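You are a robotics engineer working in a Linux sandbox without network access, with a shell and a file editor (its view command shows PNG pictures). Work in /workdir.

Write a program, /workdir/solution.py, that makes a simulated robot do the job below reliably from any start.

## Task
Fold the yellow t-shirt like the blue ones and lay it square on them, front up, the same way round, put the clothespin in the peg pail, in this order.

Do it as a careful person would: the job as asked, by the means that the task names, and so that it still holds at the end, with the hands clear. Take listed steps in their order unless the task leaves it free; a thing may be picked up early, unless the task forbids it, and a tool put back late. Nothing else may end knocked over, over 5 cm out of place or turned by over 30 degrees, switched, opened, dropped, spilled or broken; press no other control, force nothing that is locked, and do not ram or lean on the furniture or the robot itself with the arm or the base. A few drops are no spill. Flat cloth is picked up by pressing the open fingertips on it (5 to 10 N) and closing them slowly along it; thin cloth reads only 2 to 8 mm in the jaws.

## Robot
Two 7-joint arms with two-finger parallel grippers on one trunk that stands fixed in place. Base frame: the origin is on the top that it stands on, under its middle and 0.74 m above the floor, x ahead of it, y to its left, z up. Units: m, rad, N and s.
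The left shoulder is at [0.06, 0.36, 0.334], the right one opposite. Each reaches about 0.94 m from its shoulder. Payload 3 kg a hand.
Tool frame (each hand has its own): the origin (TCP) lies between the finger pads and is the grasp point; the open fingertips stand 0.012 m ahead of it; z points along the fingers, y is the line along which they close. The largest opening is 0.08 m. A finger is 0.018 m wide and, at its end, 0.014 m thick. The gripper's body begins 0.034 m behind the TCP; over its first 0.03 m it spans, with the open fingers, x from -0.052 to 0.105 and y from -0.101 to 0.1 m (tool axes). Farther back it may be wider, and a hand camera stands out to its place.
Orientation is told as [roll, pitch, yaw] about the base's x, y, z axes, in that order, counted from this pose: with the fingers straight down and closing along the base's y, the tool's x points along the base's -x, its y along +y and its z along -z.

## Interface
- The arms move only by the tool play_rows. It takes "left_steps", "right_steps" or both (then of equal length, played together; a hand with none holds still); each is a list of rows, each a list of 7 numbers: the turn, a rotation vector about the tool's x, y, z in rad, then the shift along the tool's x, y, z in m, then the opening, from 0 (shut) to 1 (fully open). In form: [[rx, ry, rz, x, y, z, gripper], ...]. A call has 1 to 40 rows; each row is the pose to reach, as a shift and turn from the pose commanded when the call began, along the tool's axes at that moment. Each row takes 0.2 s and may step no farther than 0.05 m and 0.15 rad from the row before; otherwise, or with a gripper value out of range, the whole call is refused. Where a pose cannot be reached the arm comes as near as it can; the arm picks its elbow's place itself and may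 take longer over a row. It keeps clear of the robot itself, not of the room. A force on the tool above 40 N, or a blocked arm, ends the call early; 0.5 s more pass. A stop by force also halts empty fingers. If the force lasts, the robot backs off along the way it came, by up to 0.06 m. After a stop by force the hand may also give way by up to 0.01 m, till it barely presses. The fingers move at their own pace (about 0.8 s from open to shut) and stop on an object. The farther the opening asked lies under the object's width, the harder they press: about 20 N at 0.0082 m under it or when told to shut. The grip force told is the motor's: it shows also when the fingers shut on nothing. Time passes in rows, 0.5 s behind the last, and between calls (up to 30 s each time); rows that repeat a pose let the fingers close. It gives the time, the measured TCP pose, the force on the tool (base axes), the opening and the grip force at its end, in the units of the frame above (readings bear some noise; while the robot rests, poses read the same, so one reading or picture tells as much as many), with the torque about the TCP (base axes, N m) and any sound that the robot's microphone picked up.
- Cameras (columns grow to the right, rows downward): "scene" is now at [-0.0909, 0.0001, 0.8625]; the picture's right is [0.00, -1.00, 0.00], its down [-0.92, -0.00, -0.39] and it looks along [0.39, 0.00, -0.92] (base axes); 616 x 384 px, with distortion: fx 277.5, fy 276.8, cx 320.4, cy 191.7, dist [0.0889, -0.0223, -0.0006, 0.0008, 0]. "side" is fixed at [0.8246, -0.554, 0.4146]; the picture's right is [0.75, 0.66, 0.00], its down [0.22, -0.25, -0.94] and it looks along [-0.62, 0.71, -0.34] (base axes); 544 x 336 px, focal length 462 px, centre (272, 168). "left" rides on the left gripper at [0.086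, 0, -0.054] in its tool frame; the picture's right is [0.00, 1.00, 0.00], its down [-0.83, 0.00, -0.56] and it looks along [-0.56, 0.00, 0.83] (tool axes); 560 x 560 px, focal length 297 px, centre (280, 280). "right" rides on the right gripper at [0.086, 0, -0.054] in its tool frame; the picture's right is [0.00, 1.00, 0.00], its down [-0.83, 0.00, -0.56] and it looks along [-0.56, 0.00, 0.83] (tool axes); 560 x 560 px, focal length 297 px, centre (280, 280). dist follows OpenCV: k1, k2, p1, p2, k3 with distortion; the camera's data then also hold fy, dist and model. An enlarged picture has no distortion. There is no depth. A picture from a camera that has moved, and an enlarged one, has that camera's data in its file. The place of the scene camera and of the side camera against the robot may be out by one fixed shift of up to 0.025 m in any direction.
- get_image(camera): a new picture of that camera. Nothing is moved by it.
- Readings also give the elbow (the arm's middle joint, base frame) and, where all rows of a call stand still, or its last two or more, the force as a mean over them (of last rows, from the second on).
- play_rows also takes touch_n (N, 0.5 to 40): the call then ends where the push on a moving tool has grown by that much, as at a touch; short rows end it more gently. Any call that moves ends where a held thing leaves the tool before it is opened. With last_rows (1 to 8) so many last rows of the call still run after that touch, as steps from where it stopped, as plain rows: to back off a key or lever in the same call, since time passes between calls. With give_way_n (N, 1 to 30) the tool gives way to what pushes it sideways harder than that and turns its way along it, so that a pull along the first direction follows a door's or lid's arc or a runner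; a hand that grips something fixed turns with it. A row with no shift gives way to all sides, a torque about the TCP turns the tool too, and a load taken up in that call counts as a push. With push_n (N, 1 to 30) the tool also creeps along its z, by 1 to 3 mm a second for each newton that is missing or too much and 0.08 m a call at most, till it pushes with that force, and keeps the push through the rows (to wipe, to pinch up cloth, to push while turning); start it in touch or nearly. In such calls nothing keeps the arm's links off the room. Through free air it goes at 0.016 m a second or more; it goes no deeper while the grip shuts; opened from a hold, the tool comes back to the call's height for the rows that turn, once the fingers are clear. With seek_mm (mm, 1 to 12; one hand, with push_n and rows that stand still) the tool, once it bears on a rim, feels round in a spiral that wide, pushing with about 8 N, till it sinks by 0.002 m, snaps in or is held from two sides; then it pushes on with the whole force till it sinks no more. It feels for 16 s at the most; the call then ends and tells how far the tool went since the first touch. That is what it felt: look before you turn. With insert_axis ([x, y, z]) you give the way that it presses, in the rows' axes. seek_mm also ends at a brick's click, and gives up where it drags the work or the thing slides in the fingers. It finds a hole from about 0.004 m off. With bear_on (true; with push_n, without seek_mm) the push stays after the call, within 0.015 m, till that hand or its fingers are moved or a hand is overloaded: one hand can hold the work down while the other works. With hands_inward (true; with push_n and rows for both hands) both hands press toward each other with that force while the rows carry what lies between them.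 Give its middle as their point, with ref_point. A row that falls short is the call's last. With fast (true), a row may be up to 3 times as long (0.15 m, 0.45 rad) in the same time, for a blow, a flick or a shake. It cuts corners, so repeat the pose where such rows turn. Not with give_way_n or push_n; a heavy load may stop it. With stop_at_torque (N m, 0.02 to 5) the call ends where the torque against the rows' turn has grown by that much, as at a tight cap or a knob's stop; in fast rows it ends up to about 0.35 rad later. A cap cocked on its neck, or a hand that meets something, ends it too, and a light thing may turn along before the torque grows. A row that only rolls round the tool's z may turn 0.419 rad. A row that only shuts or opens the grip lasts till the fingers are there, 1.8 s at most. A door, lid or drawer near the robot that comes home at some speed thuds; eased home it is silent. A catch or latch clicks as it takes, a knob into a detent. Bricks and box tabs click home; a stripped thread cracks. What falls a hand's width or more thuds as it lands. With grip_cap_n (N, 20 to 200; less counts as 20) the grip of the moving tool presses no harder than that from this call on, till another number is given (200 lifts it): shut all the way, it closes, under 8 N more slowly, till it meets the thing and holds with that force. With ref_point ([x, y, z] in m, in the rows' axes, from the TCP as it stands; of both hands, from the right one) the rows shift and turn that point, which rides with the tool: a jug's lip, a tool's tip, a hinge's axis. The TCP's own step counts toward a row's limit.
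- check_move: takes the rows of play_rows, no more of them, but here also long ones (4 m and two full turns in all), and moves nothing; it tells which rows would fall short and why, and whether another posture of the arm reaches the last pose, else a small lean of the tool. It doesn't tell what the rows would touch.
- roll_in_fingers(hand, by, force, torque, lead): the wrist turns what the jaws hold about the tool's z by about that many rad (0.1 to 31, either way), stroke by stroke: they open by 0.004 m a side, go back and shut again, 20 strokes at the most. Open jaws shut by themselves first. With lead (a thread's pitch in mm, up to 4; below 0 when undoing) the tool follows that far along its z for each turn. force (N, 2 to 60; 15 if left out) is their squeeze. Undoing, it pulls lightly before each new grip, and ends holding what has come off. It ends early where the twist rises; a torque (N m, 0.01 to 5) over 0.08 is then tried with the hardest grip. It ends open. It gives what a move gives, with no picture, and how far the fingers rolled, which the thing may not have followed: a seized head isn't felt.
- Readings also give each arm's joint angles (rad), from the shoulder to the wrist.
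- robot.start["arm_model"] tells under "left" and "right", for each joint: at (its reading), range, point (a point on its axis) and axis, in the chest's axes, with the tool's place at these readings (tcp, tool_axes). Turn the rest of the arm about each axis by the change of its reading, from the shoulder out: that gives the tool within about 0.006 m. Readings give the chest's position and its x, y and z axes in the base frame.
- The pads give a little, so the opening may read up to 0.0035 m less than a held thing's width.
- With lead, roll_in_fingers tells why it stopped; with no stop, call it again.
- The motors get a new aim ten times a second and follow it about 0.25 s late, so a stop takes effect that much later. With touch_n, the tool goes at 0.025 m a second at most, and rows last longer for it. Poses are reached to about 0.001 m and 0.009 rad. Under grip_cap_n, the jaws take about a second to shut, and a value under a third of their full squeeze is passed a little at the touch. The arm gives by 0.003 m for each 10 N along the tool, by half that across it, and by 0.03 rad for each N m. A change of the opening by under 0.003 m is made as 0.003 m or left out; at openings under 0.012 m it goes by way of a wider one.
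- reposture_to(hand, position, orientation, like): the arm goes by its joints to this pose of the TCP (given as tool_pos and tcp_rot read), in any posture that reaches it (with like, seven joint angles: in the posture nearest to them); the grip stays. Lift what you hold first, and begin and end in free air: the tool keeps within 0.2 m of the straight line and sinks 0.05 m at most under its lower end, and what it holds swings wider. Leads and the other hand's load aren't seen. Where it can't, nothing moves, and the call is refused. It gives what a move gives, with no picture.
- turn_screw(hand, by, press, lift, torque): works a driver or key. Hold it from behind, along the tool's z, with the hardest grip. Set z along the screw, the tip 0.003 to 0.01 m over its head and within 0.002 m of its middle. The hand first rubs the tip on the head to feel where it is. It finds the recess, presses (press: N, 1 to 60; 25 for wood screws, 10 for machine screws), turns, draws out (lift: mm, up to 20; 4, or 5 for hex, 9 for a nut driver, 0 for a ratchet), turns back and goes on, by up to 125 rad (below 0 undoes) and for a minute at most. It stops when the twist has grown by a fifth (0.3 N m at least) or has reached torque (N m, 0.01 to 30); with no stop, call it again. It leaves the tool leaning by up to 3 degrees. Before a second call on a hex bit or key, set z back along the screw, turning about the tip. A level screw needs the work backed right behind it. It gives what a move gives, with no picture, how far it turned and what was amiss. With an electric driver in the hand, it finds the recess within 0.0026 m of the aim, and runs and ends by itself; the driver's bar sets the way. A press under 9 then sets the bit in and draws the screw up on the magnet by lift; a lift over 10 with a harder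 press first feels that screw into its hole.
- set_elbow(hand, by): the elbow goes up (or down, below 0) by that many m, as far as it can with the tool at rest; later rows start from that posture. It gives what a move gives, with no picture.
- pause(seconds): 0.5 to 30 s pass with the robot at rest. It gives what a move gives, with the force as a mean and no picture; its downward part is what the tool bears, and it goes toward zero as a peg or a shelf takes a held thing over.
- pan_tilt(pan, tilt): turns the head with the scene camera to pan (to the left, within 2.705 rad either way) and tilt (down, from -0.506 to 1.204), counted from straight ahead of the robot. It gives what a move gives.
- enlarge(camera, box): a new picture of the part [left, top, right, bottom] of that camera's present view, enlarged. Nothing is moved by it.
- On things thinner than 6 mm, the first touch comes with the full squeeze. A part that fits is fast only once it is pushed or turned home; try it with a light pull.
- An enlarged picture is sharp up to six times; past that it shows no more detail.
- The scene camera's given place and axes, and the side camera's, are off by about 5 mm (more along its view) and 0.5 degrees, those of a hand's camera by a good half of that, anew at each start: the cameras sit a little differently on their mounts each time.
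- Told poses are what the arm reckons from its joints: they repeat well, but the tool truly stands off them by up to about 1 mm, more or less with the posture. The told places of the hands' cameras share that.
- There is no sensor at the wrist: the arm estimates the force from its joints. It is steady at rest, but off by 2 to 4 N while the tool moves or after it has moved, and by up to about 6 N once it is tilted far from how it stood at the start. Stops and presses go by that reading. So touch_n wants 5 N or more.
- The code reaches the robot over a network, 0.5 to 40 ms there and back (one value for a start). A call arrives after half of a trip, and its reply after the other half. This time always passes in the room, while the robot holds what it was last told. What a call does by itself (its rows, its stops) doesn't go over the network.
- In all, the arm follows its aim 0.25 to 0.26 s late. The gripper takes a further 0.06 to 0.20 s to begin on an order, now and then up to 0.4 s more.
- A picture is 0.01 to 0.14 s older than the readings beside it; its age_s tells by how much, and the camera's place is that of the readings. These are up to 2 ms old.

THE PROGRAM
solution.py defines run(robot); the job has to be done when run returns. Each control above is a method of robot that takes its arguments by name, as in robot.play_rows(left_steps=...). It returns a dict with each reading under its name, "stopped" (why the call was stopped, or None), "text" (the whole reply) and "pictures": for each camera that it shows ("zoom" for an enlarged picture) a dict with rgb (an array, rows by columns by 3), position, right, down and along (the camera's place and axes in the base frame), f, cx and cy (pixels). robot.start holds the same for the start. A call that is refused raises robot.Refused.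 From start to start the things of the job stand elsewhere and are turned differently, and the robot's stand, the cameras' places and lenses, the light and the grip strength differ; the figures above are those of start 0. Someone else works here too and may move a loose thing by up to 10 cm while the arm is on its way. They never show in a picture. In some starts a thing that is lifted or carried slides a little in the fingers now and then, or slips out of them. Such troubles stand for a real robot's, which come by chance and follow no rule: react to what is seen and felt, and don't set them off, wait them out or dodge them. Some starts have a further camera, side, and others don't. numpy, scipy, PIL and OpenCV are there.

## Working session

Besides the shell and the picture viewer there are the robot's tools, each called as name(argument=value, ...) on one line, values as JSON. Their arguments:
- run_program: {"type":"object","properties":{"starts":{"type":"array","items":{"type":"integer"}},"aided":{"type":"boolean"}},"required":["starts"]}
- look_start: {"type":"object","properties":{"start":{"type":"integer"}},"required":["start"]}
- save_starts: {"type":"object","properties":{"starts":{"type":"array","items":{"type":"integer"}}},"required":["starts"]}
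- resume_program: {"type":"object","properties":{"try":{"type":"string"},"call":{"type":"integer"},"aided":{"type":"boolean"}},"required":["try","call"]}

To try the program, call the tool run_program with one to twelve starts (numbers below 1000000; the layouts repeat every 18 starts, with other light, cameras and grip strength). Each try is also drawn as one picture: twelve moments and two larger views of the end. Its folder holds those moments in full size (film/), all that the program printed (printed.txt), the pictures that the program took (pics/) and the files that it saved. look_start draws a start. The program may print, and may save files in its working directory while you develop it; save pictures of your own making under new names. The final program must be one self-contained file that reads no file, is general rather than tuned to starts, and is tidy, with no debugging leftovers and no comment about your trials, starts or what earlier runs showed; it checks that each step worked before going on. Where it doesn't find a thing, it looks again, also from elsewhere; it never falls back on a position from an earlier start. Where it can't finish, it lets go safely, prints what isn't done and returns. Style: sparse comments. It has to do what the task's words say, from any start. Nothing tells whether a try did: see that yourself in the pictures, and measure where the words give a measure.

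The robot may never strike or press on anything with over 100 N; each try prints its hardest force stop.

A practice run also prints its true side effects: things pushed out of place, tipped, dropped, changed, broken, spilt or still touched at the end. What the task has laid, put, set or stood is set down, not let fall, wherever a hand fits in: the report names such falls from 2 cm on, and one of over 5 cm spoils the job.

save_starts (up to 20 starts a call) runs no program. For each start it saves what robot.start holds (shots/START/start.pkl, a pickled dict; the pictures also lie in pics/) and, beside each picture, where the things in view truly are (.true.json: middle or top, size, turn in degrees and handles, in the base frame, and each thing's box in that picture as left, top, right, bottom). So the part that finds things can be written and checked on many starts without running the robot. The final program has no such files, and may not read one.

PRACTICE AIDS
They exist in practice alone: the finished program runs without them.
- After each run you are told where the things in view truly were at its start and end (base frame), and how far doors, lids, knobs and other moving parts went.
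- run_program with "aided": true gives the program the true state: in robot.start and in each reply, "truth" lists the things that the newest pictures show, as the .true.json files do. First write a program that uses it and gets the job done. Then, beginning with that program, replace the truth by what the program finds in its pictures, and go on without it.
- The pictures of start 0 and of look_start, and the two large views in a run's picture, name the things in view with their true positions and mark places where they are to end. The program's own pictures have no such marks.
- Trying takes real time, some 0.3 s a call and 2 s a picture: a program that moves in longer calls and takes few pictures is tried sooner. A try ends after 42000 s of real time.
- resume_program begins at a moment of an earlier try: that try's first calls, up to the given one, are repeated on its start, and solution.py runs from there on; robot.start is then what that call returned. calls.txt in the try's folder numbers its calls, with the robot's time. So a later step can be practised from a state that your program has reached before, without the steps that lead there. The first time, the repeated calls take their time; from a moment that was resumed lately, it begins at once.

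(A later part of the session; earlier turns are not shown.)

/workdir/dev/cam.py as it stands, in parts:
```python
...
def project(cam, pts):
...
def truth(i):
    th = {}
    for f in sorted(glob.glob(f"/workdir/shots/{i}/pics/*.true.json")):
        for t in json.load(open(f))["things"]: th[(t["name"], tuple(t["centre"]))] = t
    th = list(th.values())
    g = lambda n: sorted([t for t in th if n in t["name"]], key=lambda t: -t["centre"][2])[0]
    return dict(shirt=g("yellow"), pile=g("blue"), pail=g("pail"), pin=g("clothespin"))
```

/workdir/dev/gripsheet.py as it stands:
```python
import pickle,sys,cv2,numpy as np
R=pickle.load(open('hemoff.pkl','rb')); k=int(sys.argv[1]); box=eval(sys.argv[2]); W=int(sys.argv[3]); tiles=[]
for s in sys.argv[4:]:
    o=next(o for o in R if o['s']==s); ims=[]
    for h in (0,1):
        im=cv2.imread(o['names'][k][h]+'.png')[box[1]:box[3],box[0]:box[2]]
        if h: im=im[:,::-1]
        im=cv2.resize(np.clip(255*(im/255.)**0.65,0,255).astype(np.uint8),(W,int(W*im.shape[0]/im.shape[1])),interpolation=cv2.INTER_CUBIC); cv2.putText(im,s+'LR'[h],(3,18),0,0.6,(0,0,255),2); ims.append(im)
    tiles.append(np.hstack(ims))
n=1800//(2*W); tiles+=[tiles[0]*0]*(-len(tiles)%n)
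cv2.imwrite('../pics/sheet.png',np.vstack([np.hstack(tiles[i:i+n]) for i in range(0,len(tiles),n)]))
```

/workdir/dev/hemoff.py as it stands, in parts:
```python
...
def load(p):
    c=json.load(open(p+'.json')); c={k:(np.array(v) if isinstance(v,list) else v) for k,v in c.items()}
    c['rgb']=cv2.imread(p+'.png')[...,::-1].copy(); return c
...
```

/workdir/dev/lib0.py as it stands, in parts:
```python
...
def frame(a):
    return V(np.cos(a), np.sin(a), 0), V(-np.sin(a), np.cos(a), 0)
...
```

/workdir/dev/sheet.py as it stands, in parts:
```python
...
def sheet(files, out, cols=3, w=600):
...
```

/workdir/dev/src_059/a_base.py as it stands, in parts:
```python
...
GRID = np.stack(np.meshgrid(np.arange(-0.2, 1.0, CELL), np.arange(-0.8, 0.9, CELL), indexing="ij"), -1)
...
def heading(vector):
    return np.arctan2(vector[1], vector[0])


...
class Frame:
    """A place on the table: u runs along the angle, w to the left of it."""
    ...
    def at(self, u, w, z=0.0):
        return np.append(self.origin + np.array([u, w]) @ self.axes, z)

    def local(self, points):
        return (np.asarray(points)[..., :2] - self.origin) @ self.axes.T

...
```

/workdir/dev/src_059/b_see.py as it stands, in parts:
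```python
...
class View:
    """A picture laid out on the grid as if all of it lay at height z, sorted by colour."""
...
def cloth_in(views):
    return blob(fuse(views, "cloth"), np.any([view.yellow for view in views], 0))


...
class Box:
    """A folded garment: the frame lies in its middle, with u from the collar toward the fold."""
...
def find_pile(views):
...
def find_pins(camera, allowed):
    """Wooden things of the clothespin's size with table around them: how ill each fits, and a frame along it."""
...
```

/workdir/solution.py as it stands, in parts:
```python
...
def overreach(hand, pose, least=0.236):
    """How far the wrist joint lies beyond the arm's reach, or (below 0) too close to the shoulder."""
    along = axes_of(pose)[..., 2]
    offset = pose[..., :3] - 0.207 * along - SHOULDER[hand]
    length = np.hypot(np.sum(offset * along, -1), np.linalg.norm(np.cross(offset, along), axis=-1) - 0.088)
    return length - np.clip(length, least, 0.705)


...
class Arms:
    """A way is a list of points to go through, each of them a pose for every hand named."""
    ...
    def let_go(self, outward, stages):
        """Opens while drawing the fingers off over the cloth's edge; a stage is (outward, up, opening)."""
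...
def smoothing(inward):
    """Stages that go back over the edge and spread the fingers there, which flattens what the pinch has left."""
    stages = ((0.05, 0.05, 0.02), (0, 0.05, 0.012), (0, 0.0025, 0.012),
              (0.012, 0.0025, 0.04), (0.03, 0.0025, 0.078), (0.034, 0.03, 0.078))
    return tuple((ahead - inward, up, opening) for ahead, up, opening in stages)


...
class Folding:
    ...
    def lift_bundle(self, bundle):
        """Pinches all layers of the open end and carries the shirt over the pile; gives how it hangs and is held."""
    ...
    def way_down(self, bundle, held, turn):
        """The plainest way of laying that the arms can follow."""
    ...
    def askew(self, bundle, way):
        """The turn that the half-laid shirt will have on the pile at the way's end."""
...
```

View /workdir/pics/sheet.png

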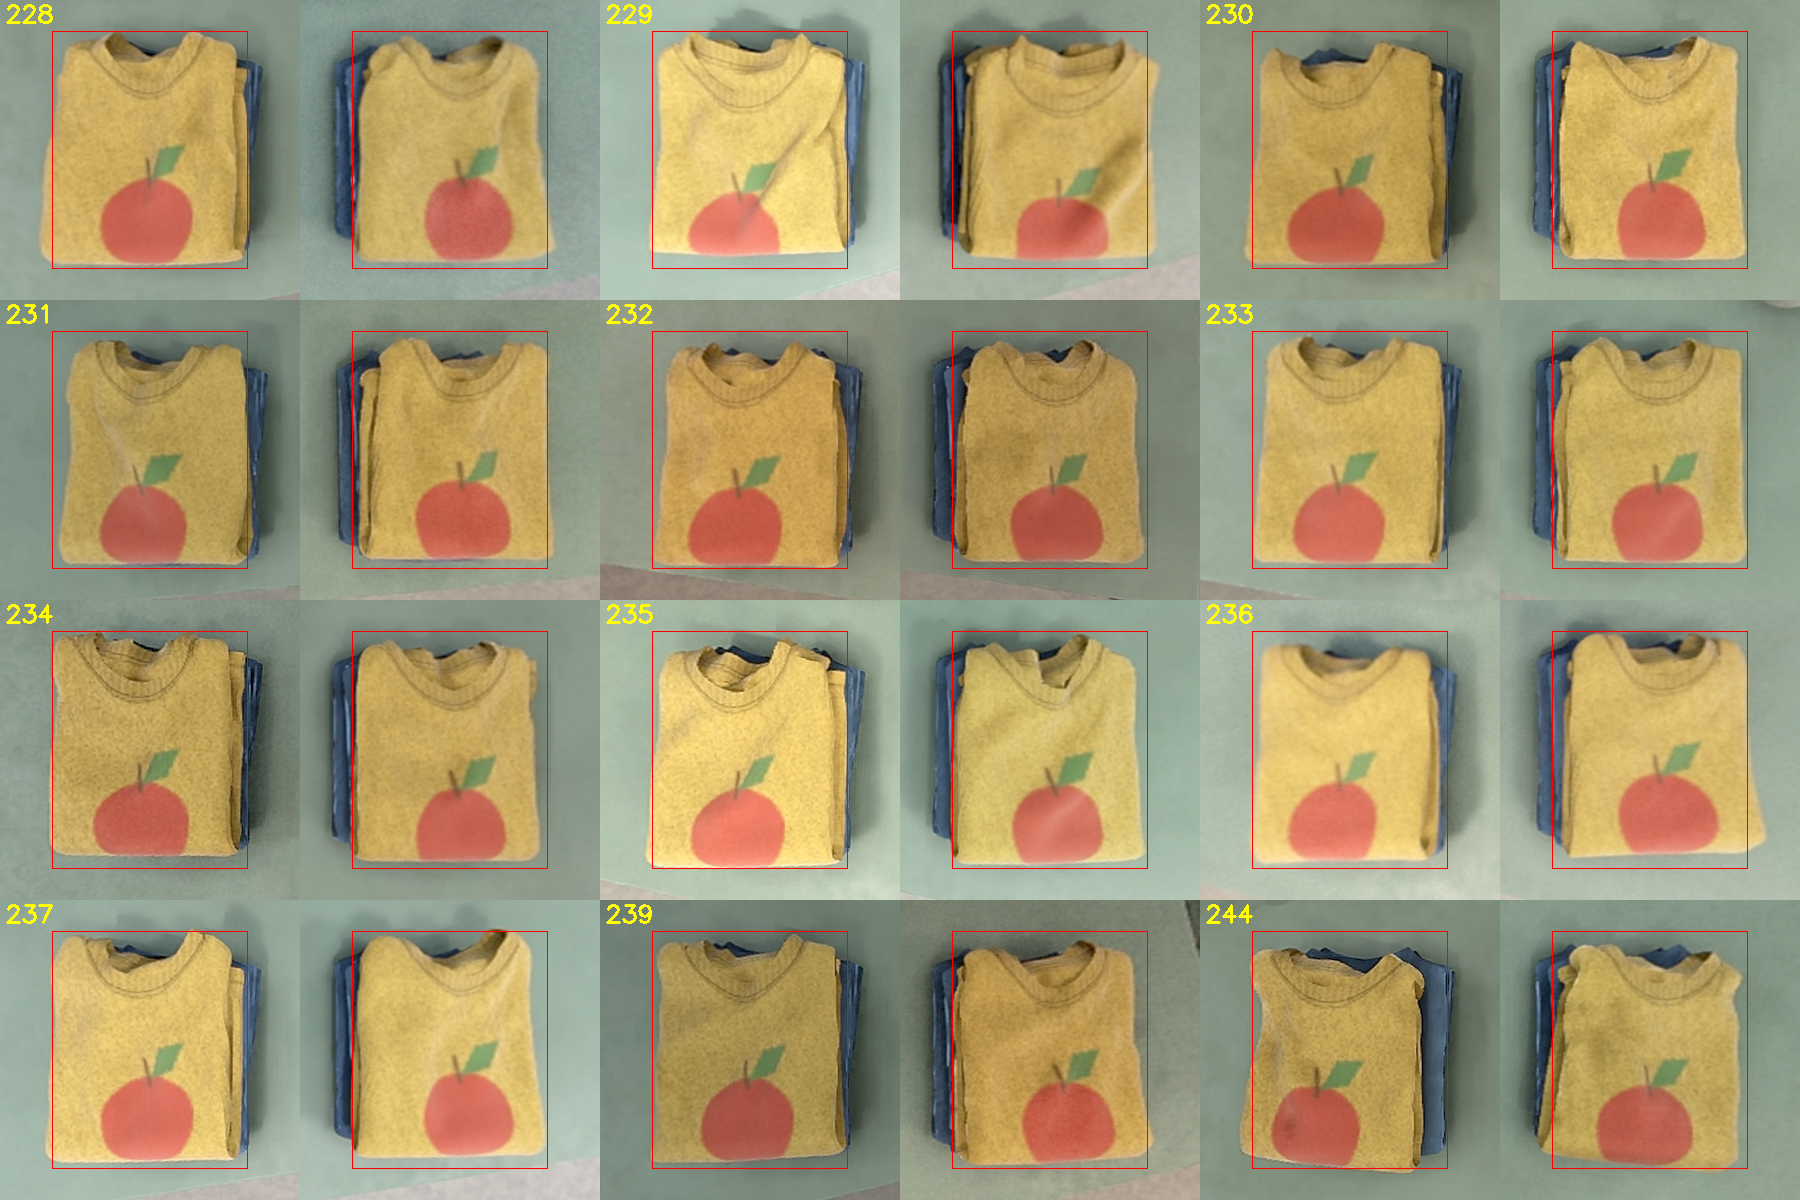

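```bash
cd /workdir/dev; cat > sizes.py <<'EOF'
import sys, glob, numpy as np
from multiprocessing import Pool
from hemoff import m, load
import cam as C
def ext(box,f):
    p=f.local(m.GRID[box.mask]); return np.r_[np.percentile(p,99.8,axis=0)-np.percentile(p,0.2,axis=0)]
def job(d):
    s=d.split('start')[1]
    P=[p[:-4] for p in sorted(glob.glob(d+'/pics/*.png')) if '000_' not in p]
    k=next(i for i,p in enumerate(P) if 'scene' in p and int(p.split('/')[-1][:3])>50)
    cams=[load(p) for p in P[:k]]; pairs=[cams[i:i+2] for i in range(k-2,0,-2)][::-1]
    b=C.truth(int(s)%18)['pile']; f=m.Frame(b['centre'],np.radians(b['yaw']-90))
    idx=[i for i,pr in enumerate(pairs[:-1]) if min(c['position'][2] for c in pr)>0.38 and np.linalg.norm((pr[0]['position']+pr[1]['position'])[:2]/2-f.origin)<0.17]
    j=[i for i in idx if i>=5 and i+5<len(pairs)][-1]
    pile=m.find_pile([m.View(c,m.PILE_TOP-0.004) for c in pairs[j]])
    mask=m.cloth_in([m.View(c,0.01) for c in pairs[j+1]]); l,r=(c['position'] for c in pairs[j+2]); bundle=m.Box(mask,m.heading(l-r)-np.pi/2)
    laid=m.Box(m.cloth_in([m.View(c,0.054) for c in pairs[-1]]),pile.frame.angle)
    return [pile.length,pile.width,bundle.length,bundle.width,laid.length,laid.width,*ext(pile,pile.frame),*ext(laid,laid.frame),*f.local(laid.frame.origin),*f.local(pile.frame.origin)]
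if __name__=='__main__':
    np.set_printoptions(precision=0,suppress=True,linewidth=200)
    print('pile LW, bundle LW, laid LW, pile ext, laid ext, laid off, pile off')
    for r in sys.argv[1:]:
        with Pool(2) as p: X=1000*np.array(p.map(job,sorted(glob.glob(f'../runs/{r}_start*'))))
        print(r,'mean',X.mean(0)); print('    min ',X.min(0)); print('    max ',X.max(0))
EOF
python sizes.py 047 048 052 059; python -c "
import cam as C; print(C.truth(3)['pile'])"; python hemoff.py 059 | head -12; python gripsheet.py 2 "(130,230,430,560)" 225 228 229 230 231 232 233 234 235 236 237 239 244
```

```text
pile LW, bundle LW, laid LW, pile ext, laid ext, laid off, pile off
047 mean [211. 185. 216. 179. 211. 181. 211. 186. 212. 187.   1.  -3.   2.  -4.]
    min  [209. 181. 211. 175. 206. 174. 209. 181. 206. 179. -12. -16.  -0.  -6.]
    max  [217. 189. 225. 186. 217. 188. 217. 190. 221. 196.  12.   5.   5.   0.]
048 mean [210. 185. 215. 179. 211. 180. 210. 187. 213. 185.   0.  -2.   1.  -3.]
    min  [208. 183. 208. 174. 203. 176. 208. 183. 203. 179.  -5. -12.  -1.  -9.]
    max  [213. 186. 218. 185. 216. 183. 213. 192. 221. 191.  15.   3.   4.  -1.]
052 mean [213. 186. 218. 180. 216. 182. 213. 188. 217. 189.   1.  -0.   2.  -3.]
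    min  [210. 181. 211. 174. 210. 175. 210. 182. 210. 180.  -6.  -7.  -1.  -5.]
    max  [219. 187. 227. 185. 227. 190. 219. 192. 230. 203.   6.   6.   5.  -0.]
059 mean [211. 186. 217. 180. 212. 180. 211. 188. 213. 185.   3.  -0.   3.  -3.]
    min  [210. 184. 212. 172. 207. 176. 210. 186. 206. 181.  -2.  -9.   1.  -6.]
    max  [212. 188. 222. 186. 218. 187. 213. 189. 219. 194.   9.   6.   9.   3.]
{'name': 'small folded blue t-shirt', 'centre': [0.515, 0.28, 0.031], 'size': [0.189, 0.229, 0.021], 'yaw': 81.0, 'tilt': 0, 'foot_top_z': [0.021, 0.042], 'box': [374, 196, 524, 247]}
228 L12 hem-outer +11 +5 sides 87 -83 len 221
237 L3 hem-outer +10 +7 sides 88 -82 len 219
234 L0 hem-outer +4 +9 sides 90 -87 len 217
232 L16 hem-outer +2 +3 sides 79 -89 len 219
235 L1 hem-outer +3 -1 sides 85 -86 len 217
236 L2 hem-outer +2 -4 sides 83 -81 len 213
239 L5 hem-outer +1 +1 sides 90 -81 len 219
233 L17 hem-outer -1 -9 sides 93 -82 len 215
230 L14 hem-outer -1 -8 sides 89 -85 len 220
244 L10 hem-outer -3 -11 sides 78 -81 len 213
229 L13 hem-outer -7 -9 sides 89 -87 len 218
231 L15 hem-outer -10 -13 sides 89 -86 len 212
```

View /workdir/pics/sheet.png

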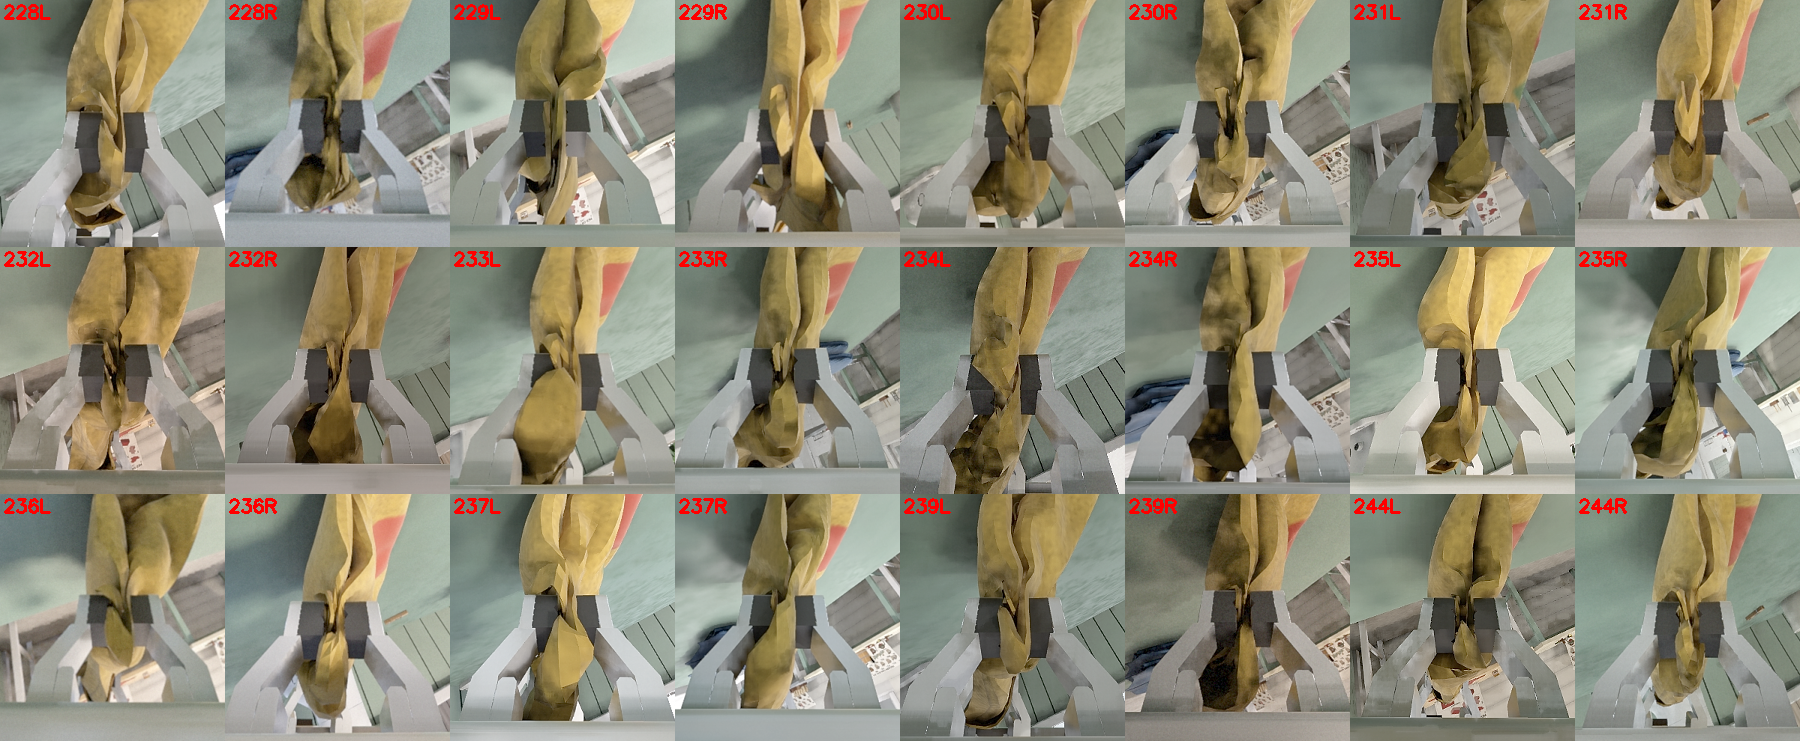

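```bash
cd /workdir/dev; cat truebox.py; echo ----; cat truebox2.py; echo ----; grep -h "## truth" ../runs/04[0-6]_start*/log.txt 2>/dev/null | tail -3 | cut -c1-700; grep -l "## truth" ../runs/*/log.txt ../runs/*/printed.txt 2>/dev/null | tail; python - <<'EOF'
import json,glob
for s in (0,3,7,10):
    t=json.load(open(glob.glob(f'../shots/{s}/pics/*scene*.true.json')[0]))
    for o in (t['things'] if isinstance(t,dict) else t):
        if 'shirt' in o['name']: print(s,{k:v for k,v in o.items() if k in('name','centre','size','yaw','box')})
EOF
```

```text
from moved import *
import re,sys
M['note']=lambda *a,**k:None
run=sys.argv[1]; rows=[]
def rect(c,f,z,R=0.14,N=420):
    s=np.linspace(-R,R,N); P=f.origin+s[:,None,None]*f.axes[0]+s[None,:,None]*f.axes[1]
    im=cv2.remap(c['rgb'],project(c,np.dstack([P,np.full(P.shape[:2],z)])),None,cv2.INTER_CUBIC)[...,::-1].copy()
    im=np.clip(255*(im/255.)**0.7,0,255).astype(np.uint8)
    k=lambda v:int(round((v+R)/(2*R)*(N-1)))
    cv2.rectangle(im,(k(-0.0945),k(-0.1145)),(k(0.0945),k(0.1145)),(0,0,255),1); return im
for s in sys.argv[2:]:
    d=f'../runs/{run}_start{s}'; L=open(d+'/log.txt').read()
    T=[eval(x) for x in re.findall(r'## truth \w+ (\{.*\})',L)]; b=max([t for t in T if 'blue' in t['name']],key=lambda t:t['centre'][2])
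    f=Frame(b['centre'],np.radians(b['yaw']-90))
    P=[p[:-4] for p in sorted(glob.glob(d+'/pics/*.png')) if '000_' not in p and ('left' in p or 'right' in p)]
    cams=[load(p) for p in P]; cs=pickle.load(open(sorted(glob.glob(d+'/cams_*bundle.pkl'))[0],'rb'))
    k=next(i for i,c in enumerate(cams) if c['rgb'].shape==cs[0]['rgb'].shape and (c['rgb']==cs[0]['rgb']).all())
    laid=pickle.load(open(sorted(glob.glob(d+'/cams_*laid.pkl'))[-1],'rb'))
    rows.append(np.hstack([rect(c,f,0.037) for c in cams[k-2:k]]+[rect(c,f,0.056) for c in laid]))
cv2.imwrite('../pics/sheet.png',np.vstack(rows))
----
from moved import *
import re,sys
M['note']=lambda *a,**k:None
run=sys.argv[1]; rows=[]
def rect(c,f,z,R=0.14,N=420):
    s=np.linspace(-R,R,N); P=f.origin+s[:,None,None]*f.axes[0]+s[None,:,None]*f.axes[1]
    im=cv2.remap(c['rgb'],project(c,np.dstack([P,np.full(P.shape[:2],z)])),None,cv2.INTER_CUBIC)[...,::-1].copy()
    im=np.clip(255*(im/255.)**0.7,0,255).astype(np.uint8)
    k=lambda v:int(round((v+R)/(2*R)*(N-1)))
    cv2.rectangle(im,(k(-0.0945),k(-0.1145)),(k(0.0945),k(0.1145)),(0,0,255),1); return im
for s in sys.argv[2:]:
    d=f'../runs/{run}_start{s}'; L=open(d+'/log.txt').read()
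    T=[eval(x) for x in re.findall(r'## truth \w+ (\{.*\})',L)]; b=max([t for t in T if 'blue' in t['name']],key=lambda t:t['centre'][2])
    f=Frame(b['centre'],np.radians(b['yaw']-90))
    P=[p[:-4] for p in sorted(glob.glob(d+'/pics/*.png')) if '000_' not in p and ('left' in p or 'right' in p)]
    cams=[load(p) for p in P]; cs=pickle.load(open(sorted(glob.glob(d+'/cams_*bundle.pkl'))[0],'rb'))
    k=next(i for i,c in enumerate(cams) if c['rgb'].shape==cs[0]['rgb'].shape and (c['rgb']==cs[0]['rgb']).all())
    laid=pickle.load(open(sorted(glob.glob(d+'/cams_*laid.pkl'))[-1],'rb'))
    im=np.hstack([rect(c,f,0.056,N=330) for c in laid]); cv2.putText(im,s,(5,22),0,0.8,(0,255,255),2); rows.append(im)
rows+=[rows[0]*0]*(-len(rows)%3)
cv2.imwrite('../pics/sheet.png',np.vstack([np.hstack(rows[i:i+3]) for i in range(0,len(rows),3)]))
----
## truth after {'name': 'small yellow t-shirt', 'centre': [0.487, 0.304, 0.055], 'corners': [[0.612, 0.341, 0.055], [0.43, 0.419, 0.053], [0.357, 0.279, 0.044], [0.528, 0.183, 0.058]], 'top_z': 0.076, 'own_corners': [[0.406, 0.336, 0.062], [0.42, 0.368, 0.048], [0.431, 0.26, 0.059], [0.481, 0.255, 0.05]], 'lies_open': 0.26, 'neck': [0.397, 0.348, 0.043]}
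## truth after {'name': 'small folded blue t-shirt', 'centre': [0.48, 0.317, 0.031], 'size': [0.189, 0.229, 0.021], 'yaw': 62.0, 'tilt': 0, 'foot_top_z': [0.021, 0.042]}
## truth after {'name': 'small folded blue t-shirt', 'centre': [0.471, 0.313, 0.01], 'size': [0.189, 0.229, 0.021], 'yaw': 59.0, 'tilt': 0, 'foot_top_z': [-0.002, 0.022]}
../runs/034_start71/log.txt
../runs/038_start54/log.txt
../runs/038_start57/log.txt
../runs/038_start59/log.txt
../runs/038_start61/log.txt
../runs/038_start62/log.txt
../runs/038_start64/log.txt
../runs/038_start65/log.txt
../runs/038_start70/log.txt
../runs/040_start62/log.txt
0 {'name': 'small yellow t-shirt', 'centre': [0.354, -0.155, 0.002], 'box': [295, 109, 452, 234]}
0 {'name': 'small folded blue t-shirt', 'centre': [0.488, 0.245, 0.031], 'size': [0.189, 0.229, 0.021], 'yaw': 86.0, 'box': [222, 106, 280, 161]}
0 {'name': 'small folded blue t-shirt', 'centre': [0.478, 0.246, 0.01], 'size': [0.189, 0.229, 0.021], 'yaw': 83.0, 'box': [225, 114, 283, 166]}
3 {'name': 'small yellow t-shirt', 'centre': [0.374, -0.154, 0.002], 'box': [289, 124, 423, 228]}
3 {'name': 'small folded blue t-shirt', 'centre': [0.515, 0.28, 0.031], 'size': [0.189, 0.229, 0.021], 'yaw': 81.0, 'box': [224, 120, 277, 166]}
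3 {'name': 'small folded blue t-shirt', 'centre': [0.505, 0.284, 0.01], 'size': [0.189, 0.229, 0.021], 'yaw': 79.0, 'box': [227, 128, 279, 171]}
7 {'name': 'small yellow t-shirt', 'centre': [0.339, 0.109, 0.002], 'box': [287, 126, 455, 283]}
7 {'name': 'small folded blue t-shirt', 'centre': [0.703, 0.369, 0.031], 'size': [0.189, 0.229, 0.021], 'yaw': 57.0, 'box': [300, 51, 370, 104]}
7 {'name': 'small folded blue t-shirt', 'centre': [0.687, 0.368, 0.01], 'size': [0.189, 0.229, 0.021], 'yaw': 54.0, 'box': [300, 76, 369, 109]}
10 {'name': 'small yellow t-shirt', 'centre': [0.339, 0.105, 0.002], 'box': [296, 149, 422, 263]}
10 {'name': 'small folded blue t-shirt', 'centre': [0.605, 0.413, 0.031], 'size': [0.189, 0.229, 0.021], 'yaw': 30.0, 'box': [290, 106, 338, 137]}
10 {'name': 'small folded blue t-shirt', 'centre': [0.598, 0.42, 0.01], 'size': [0.189, 0.229, 0.021], 'yaw': 28.0, 'box': [289, 118, 336, 141]}
```

```bash
cd /workdir/dev; cat > bluebox.py <<'EOF'
import sys, glob, numpy as np, cv2
from hemoff import m, load
import cam as C
def rect(c,f,z,R=0.14,N=440):
    s=np.linspace(-R,R,N); P=f.origin+s[:,None,None]*f.axes[0]+s[None,:,None]*f.axes[1]
    im=cv2.remap(c['rgb'],m.project(c,np.dstack([P,np.full(P.shape[:2],z)])),None,cv2.INTER_CUBIC)[...,::-1].copy()
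    im=np.clip(255*(im/255.)**0.6,0,255).astype(np.uint8)
    k=lambda v:int(round((v+R)/(2*R)*(N-1)))
    cv2.rectangle(im,(k(-0.0945),k(-0.1145)),(k(0.0945),k(0.1145)),(0,0,255),1); return im
rows=[]
for s in sys.argv[2:]:
    d=f'../runs/{sys.argv[1]}_start{s}'
    P=[p[:-4] for p in sorted(glob.glob(d+'/pics/*.png')) if '000_' not in p]
    k=next(i for i,p in enumerate(P) if 'scene' in p and int(p.split('/')[-1][:3])>50)
    cams=[load(p) for p in P[:k]]; pairs=[cams[i:i+2] for i in range(k-2,0,-2)][::-1]
    b=C.truth(int(s)%18)['pile']; f=m.Frame(b['centre'],np.radians(b['yaw']-90))
    idx=[i for i,pr in enumerate(pairs[:-1]) if min(c['position'][2] for c in pr)>0.38 and np.linalg.norm((pr[0]['position']+pr[1]['position'])[:2]/2-f.origin)<0.17]
    j=[i for i in idx if i>=5 and i+5<len(pairs)][-1]
    rows.append(np.hstack([rect(c,f,0.036) for c in pairs[j]]+[rect(c,f,0.054) for c in pairs[-1]]))
cv2.imwrite('../pics/sheet.png',np.vstack(rows))
EOF
python bluebox.py 059 233 230
```

```text
(no output)
```

View /workdir/pics/sheet.png

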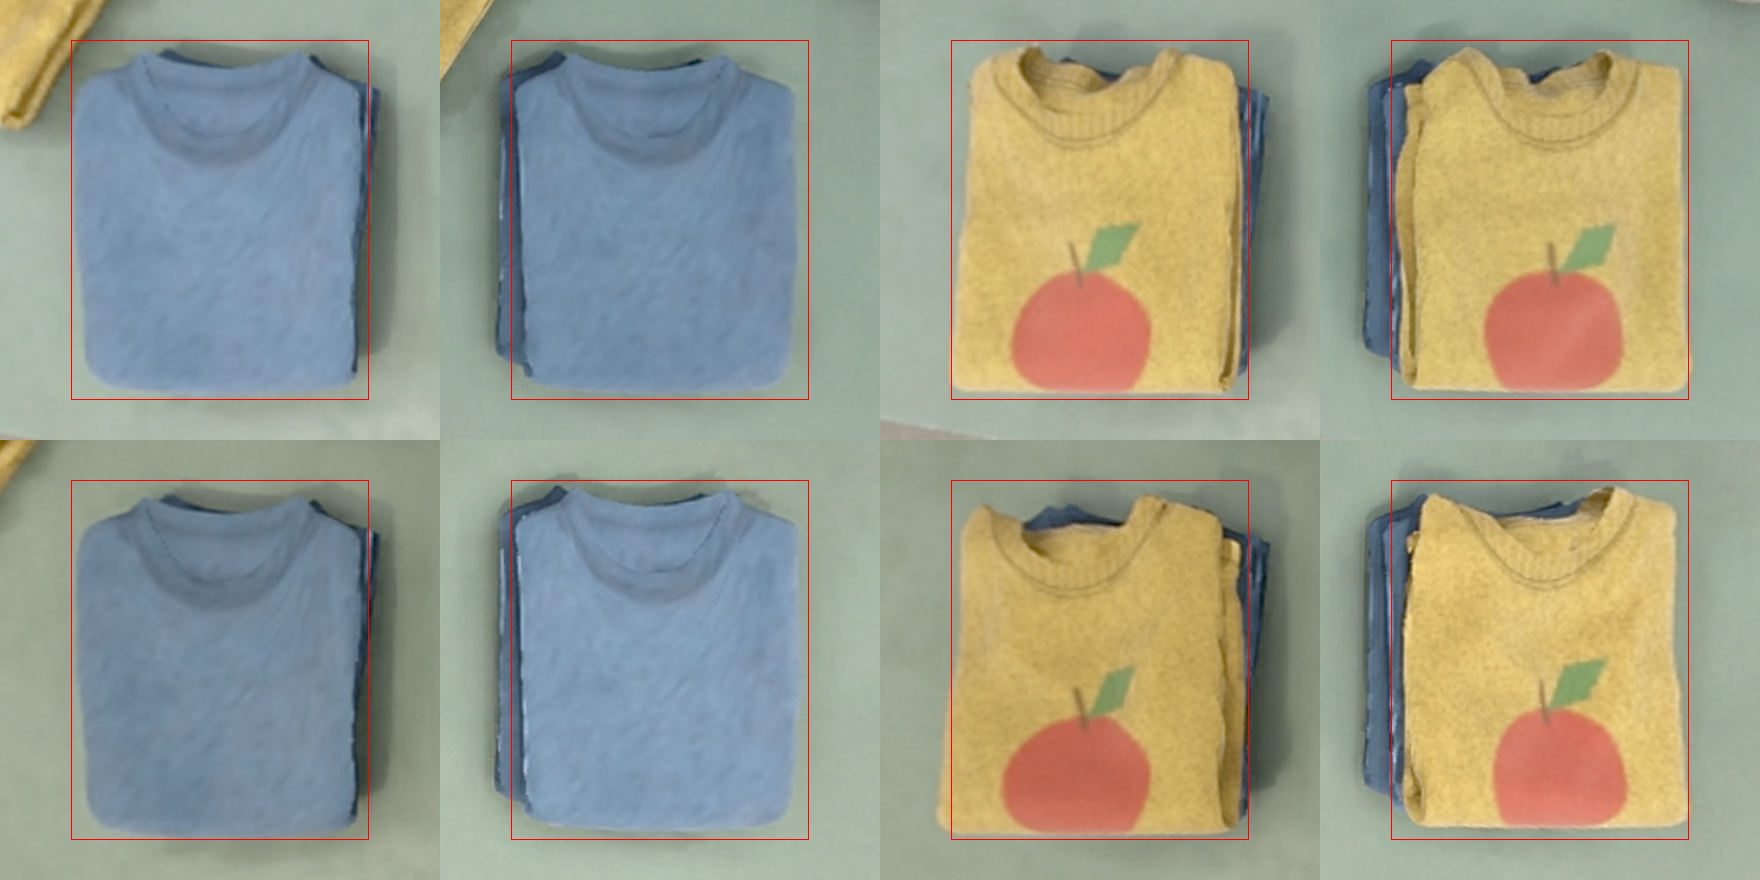

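```bash
cd /workdir/dev; python replaylay.py 059:244,229,232,231,236 052:226 2>&1 | cut -c1-260; sed -n 88,165p ../runs/059_start230/calls.txt | awk '{printf "%s:%s:%s ", $1,$2,$4} END{print ""}'; ls ../runs/059_start230/pics/*.png | tail -22 | xargs -n1 basename | tr '\n' ' '
```

```text
244 10 bundle 0.213 0.177 pile err [ 0.002 -0.003] -0.2  | turn +0.0 (0, 0.012, 0.008) err +2.0 ; turn -1.6 (0, 0.012, 0.008) err +0.0 | final [ 0.009 -0.009] -5.1 size 0.207 0.176
229 13 bundle 0.218 0.186 pile err [0.001 0.003] -0.1  | turn +0.0 (0, 0, 0) err -1.8 ; turn +1.4 (0, 0, 0) err +0.1 | final [-0.001  0.005] -0.2 size 0.211 0.184
232 16 bundle 0.219 0.172 pile err [ 0.005 -0.002] -0.3  | turn +0.0 (0, 0, 0) err +2.4 ; turn -1.9 (0, 0, 0) err +0.8 | final [0.005 0.002] -0.5 size 0.211 0.177
231 15 bundle 0.212 0.179 pile err [0.009 0.001] +0.8  | turn +0.0 (0, 0, 0) err +0.0 | final [0.003 0.006] +0.5 size 0.211 0.180
236 2 bundle 0.213 0.178 pile err [ 0.001 -0.003] -0.5  | turn +0.0 (0, 0, 0) err +1.1 | final [0.    0.003] +0.8 size 0.209 0.178
226 10 bundle 0.227 0.179 pile err [ 0.004 -0.004] +0.2  | turn +0.0 (0, 0.008, 0.008) err -6.9 ; turn +5.5 (0, 0.008, 0.008) err +1.2 | final [ 0.004 -0.007] +0.1 size 0.227 0.183
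88:167.6:play_rows 89:167.6:check_move 90:171.6:play_rows 91:171.6:check_move 92:173.5:play_rows 93:173.5:get_image 94:173.7:get_image 95:178.9:play_rows 96:178.9:get_image 97:178.9:get_image 98:179.0:get_image 99:185.8:reposture_to 100:190.6:reposture_to 101:193.2:reposture_to 102:195.3:check_move 103:198.8:play_rows 104:198.8:get_image 105:199.2:check_move 106:200.4:play_rows 107:201.7:play_rows 108:202.8:play_rows 109:204.8:play_rows 110:206.4:play_rows 111:207.1:play_rows 112:210.3:reposture_to 113:211.9:reposture_to 114:218.8:play_rows 115:218.8:get_image 116:218.9:get_image 117:218.9:get_image 118:226.4:reposture_to 119:231.3:reposture_to 120:233.9:reposture_to 121:235.8:check_move 122:238.9:play_rows 123:239.0:get_image 124:239.5:check_move 125:240.6:play_rows 126:241.9:play_rows 127:243.3:play_rows 128:246.1:play_rows 129:247.6:play_rows 130:250.2:reposture_to 131:251.5:reposture_to 132:258.4:play_rows 133:258.4:get_image 134:258.5:get_image 135:258.5:get_image 136:265.2:reposture_to 137:270.1:reposture_to 138:272.5:reposture_to 139:274.1:check_move 140:277.4:play_rows 141:277.5:get_image 142:279.7:play_rows 143:281.0:check_move 144:283.8:play_rows 145:283.8:get_image 146:284.2:check_move 147:285.3:play_rows 148:286.7:play_rows 149:288.0:play_rows 150:290.7:play_rows 151:293.9:reposture_to 152:294.6:check_move 153:299.6:play_rows 154:299.7:get_image 155:300.1:check_move 156:300.8:play_rows 157:303.8:play_rows 158:304.7:play_rows 159:305.9:play_rows 160:305.9:get_image 161:307.6:play_rows 
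097_right.png 100_left.png 101_right.png 106_left.png 107_right.png 114_left.png 115_right.png 117_scene.png 118_left.png 119_right.png 126_right.png 139_scene.png 140_left.png 141_right.png 148_right.png 159_scene.png 160_left.png 161_right.png 168_right.png 172_right.png 182_right.png 189_right.png 
```

View /workdir/runs/059_start230/film.png

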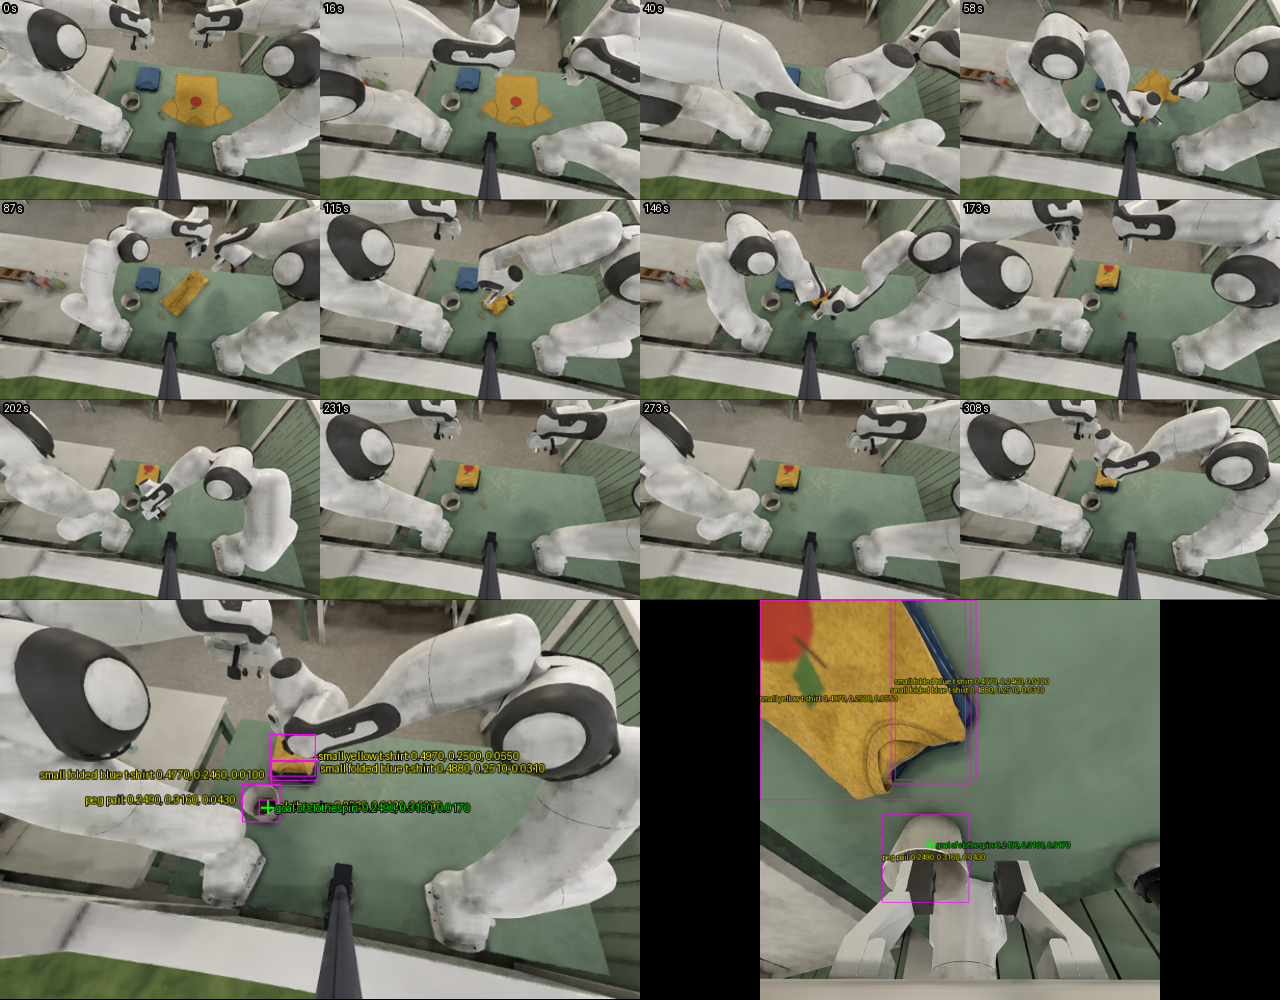

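```bash
cd /workdir/dev; python - <<'EOF'
from hemoff import m, load
import cv2, numpy as np, glob
tiles=[]
L=[('059_start230',n) for n in ('126_right','148_right','168_right','172_right')]
P=sorted(glob.glob('../runs/052_start225/pics/*.png')); print([p.split('/')[-1][:-4] for p in P[-16:]])
print(open('../runs/052_start225/printed.txt').read())
for r,n in L:
    c=load(f'../runs/{r}/pics/{n}'); im=c['rgb'][...,::-1].copy()
    found=m.find_pins(c,np.ones(m.GRID.shape[:2],bool))
    for mis,f in found:
        print(n,round(mis,2),f.origin.round(3),round(np.degrees(f.angle)),'cam',c['position'].round(3))
        a,b=m.project(c,np.array([f.at(-0.036,0,0.007),f.at(0.036,0,0.007)])); cv2.line(im,tuple(map(int,a)),tuple(map(int,b)),(0,0,255),1)
    tiles.append(cv2.resize(im[100:460,100:460],(450,450),interpolation=cv2.INTER_CUBIC))
cv2.imwrite('../pics/sheet.png',np.hstack(tiles))
EOF
```

```text
['099_left', '100_right', '105_left', '106_right', '113_left', '114_right', '116_scene', '117_left', '118_right', '125_right', '137_scene', '138_left', '139_right', '148_right', '158_right', '165_right']
done: the shirt lies square on the pile
put away: the fingers missed the clothespin
done: the clothespin is in the pail

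126_right 0.1 [0.196 0.095] 45 cam [0.194 0.086 0.158]
148_right 0.2 [0.278 0.098] 42 cam [0.22  0.032 0.126]
168_right 0.43 [0.251 0.166] 39 cam [0.161 0.09  0.093]
172_right 0.15 [0.252 0.167] 39 cam [0.197 0.1   0.126]
```

View /workdir/pics/sheet.png

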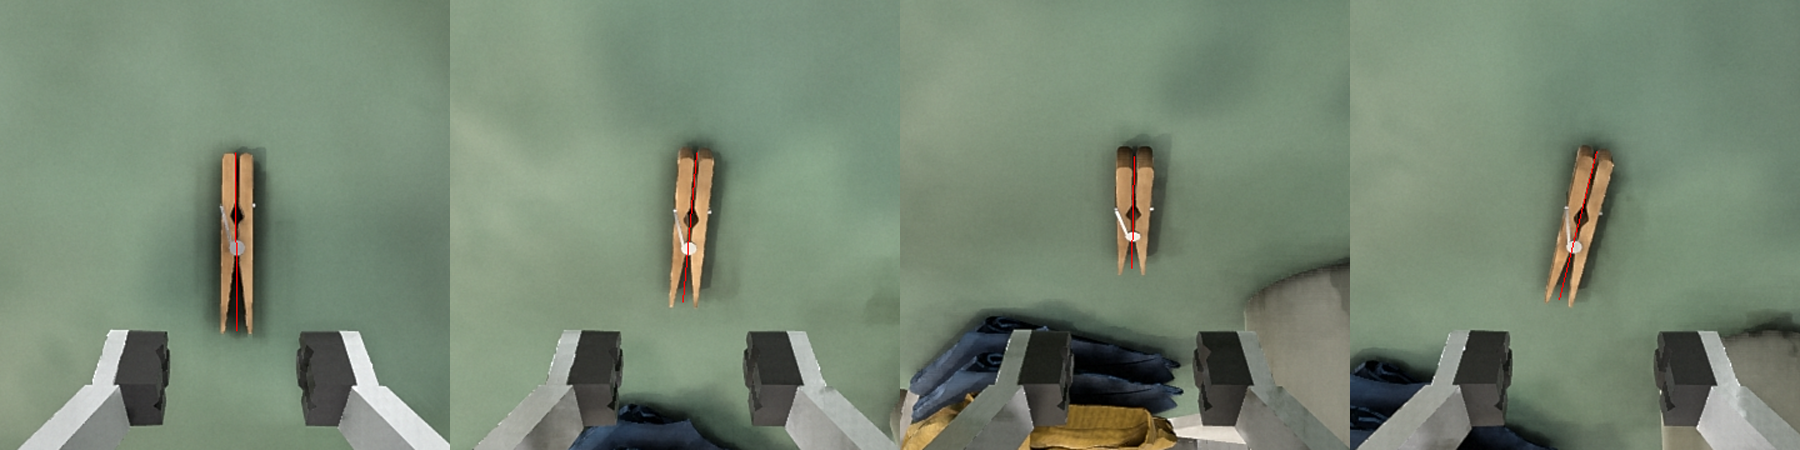

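```bash
cd /workdir/dev; sed -n 78,100p ../runs/059_start244/calls.txt | tr '\n' ';'; echo; cat > mkrel.py <<'EOF'
import sys, glob, types, json, numpy as np, cv2, cam as C
from replaylay import load
def ways(run,s,src=None):
    d=f'../runs/{run}_start{s}'
    M={}; exec(compile(open(src or d+'/solution.py').read(),'s','exec'),M); m=types.SimpleNamespace(**M)
    P=[p[:-4] for p in sorted(glob.glob(d+'/pics/*.png')) if '000_' not in p]
    k=next(i for i,p in enumerate(P) if 'scene' in p and int(p.split('/')[-1][:3])>50)
    cams=[load(p) for p in P[:k]]
    pairs=[cams[i:i+2] for i in range(k-2,0,-2)][::-1]
    b=C.truth(int(s)%18)['pile']; f=m.Frame(b['centre'],np.radians(b['yaw']-90))
    idx=[i for i,pr in enumerate(pairs[:-1]) if min(c['position'][2] for c in pr)>0.38 and np.linalg.norm((pr[0]['position']+pr[1]['position'])[:2]/2-f.origin)<0.17]
    j=[i for i in idx if i>=5 and i+5<len(pairs)][-1]
    pile=m.find_pile([m.View(c,m.PILE_TOP-0.004) for c in pairs[j]])
    mask=m.cloth_in([m.View(c,0.01) for c in pairs[j+1]])
    l,r=(c['position'] for c in pairs[j+2])
    bundle=m.Box(mask,m.heading(l-r)-np.pi/2)
    arms=types.SimpleNamespace(reaches=lambda *a:True,go=lambda way,**k:None)
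    room=types.SimpleNamespace(pile=pile,heights=lambda:np.zeros(m.GRID.shape[:2]))
    job=m.Folding(arms,room); job.approach=lambda p:None; job.take=lambda p,*a,**k:None; job.check_layers=lambda *a:None
    held=job.lift_bundle(bundle); turn=0
    for pr in pairs[j+5:-1]:
        way=job.way_down(bundle,held,turn); arms.views=lambda z:[m.View(c,z) for c in pr]; turn-=0.8*job.askew(bundle,way)
    return m,pile,f,np.array(way)
if __name__=='__main__':
    np.set_printoptions(precision=3,suppress=True,linewidth=200)
    m,pile,f,way=ways(*sys.argv[1:3])
    show=lambda W:[print(np.r_[f.local(p[0]),p[0,2:5]],np.r_[f.local(p[1]),p[1,2:5],p[1,6]],'over %.3f'%m.overreach('right',p[1])) for p in np.array(W)]
    show(way); print()
    A=m.Arms.__new__(m.Arms); A.poses=lambda:way[-1]; A.reaches=lambda w:True; A.go=lambda w,**k:show(w)
    A.let_go(-pile.frame.axes[0],m.OPEN_BUNDLE+m.smoothing(0.022))
    json.dump(dict(way=way.round(5).tolist(),pile=[pile.frame.origin.tolist(),pile.frame.angle],true=[f.origin.tolist(),f.angle]),open(f'rel_{sys.argv[2]}.json','w'))
EOF
python mkrel.py 059 244
```

```text
78 153.6 s get_image;79 155.7 s play_rows;80 161.9 s play_rows;81 161.9 s get_image;82 162.1 s get_image;83 164.0 s check_move;84 166.7 s play_rows;85 166.8 s get_image;86 166.9 s get_image;87 169.2 s play_rows;88 170.3 s check_move;89 172.6 s play_rows;90 172.6 s get_image;91 172.8 s get_image;92 175.1 s play_rows;93 175.2 s check_move;94 180.1 s play_rows;95 180.2 s check_move;96 182.5 s play_rows;97 182.5 s get_image;98 182.7 s get_image;99 188.7 s play_rows;100 188.8 s get_image;
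[ 0.118  0.059  0.261 -0.    -0.28 ] [ 0.118 -0.081  0.261  0.    -0.28   0.   ] over 0.000
[ 0.118  0.059  0.22  -0.    -0.28 ] [ 0.118 -0.081  0.22   0.    -0.28   0.   ] over 0.000
[ 0.085  0.06   0.199 -0.    -0.28 ] [ 0.085 -0.08   0.199  0.    -0.28   0.   ] over 0.000
[ 0.027  0.06   0.146 -0.    -0.28 ] [ 0.027 -0.08   0.146  0.1   -0.375  0.   ] over 0.000
[-0.022  0.06   0.092 -0.    -0.28 ] [-0.023 -0.08   0.092  0.2   -0.584  0.   ] over 0.000
[-0.038  0.06   0.07  -0.    -0.28 ] [-0.038 -0.08   0.07   0.3   -0.755  0.   ] over 0.001

[-0.038  0.06   0.07  -0.    -0.28 ] [-0.038 -0.08   0.07   0.36  -0.808  0.022] over 0.000
[-0.058  0.06   0.073 -0.    -0.28 ] [-0.058 -0.08   0.073  0.36  -0.822  0.052] over 0.009
[-0.084  0.06   0.09  -0.    -0.28 ] [-0.084 -0.08   0.09   0.36  -0.848  0.052] over 0.017
[-0.066  0.06   0.12  -0.    -0.28 ] [-0.066 -0.08   0.12   0.36  -0.855  0.02 ] over 0.001
[-0.016  0.06   0.12  -0.    -0.28 ] [-0.016 -0.08   0.12   0.3   -0.755  0.012] over 0.000
[-0.016  0.06   0.073 -0.    -0.28 ] [-0.016 -0.08   0.073  0.3   -0.755  0.012] over 0.000
[-0.028  0.06   0.073 -0.    -0.28 ] [-0.028 -0.08   0.073  0.3   -0.755  0.04 ] over 0.000
[-0.046  0.06   0.073 -0.    -0.28 ] [-0.046 -0.08   0.073  0.36  -0.815  0.078] over 0.003
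[-0.05  0.06  0.1  -0.   -0.28] [-0.05  -0.08   0.1    0.3   -0.755  0.078] over 0.000
[-0.05  0.06  0.12 -0.   -0.28] [-0.05  -0.08   0.12   0.3   -0.755  0.078] over 0.000
[-0.05  0.06  0.17 -0.   -0.28] [-0.05  -0.08   0.17   0.3   -0.755  0.078] over 0.000
```

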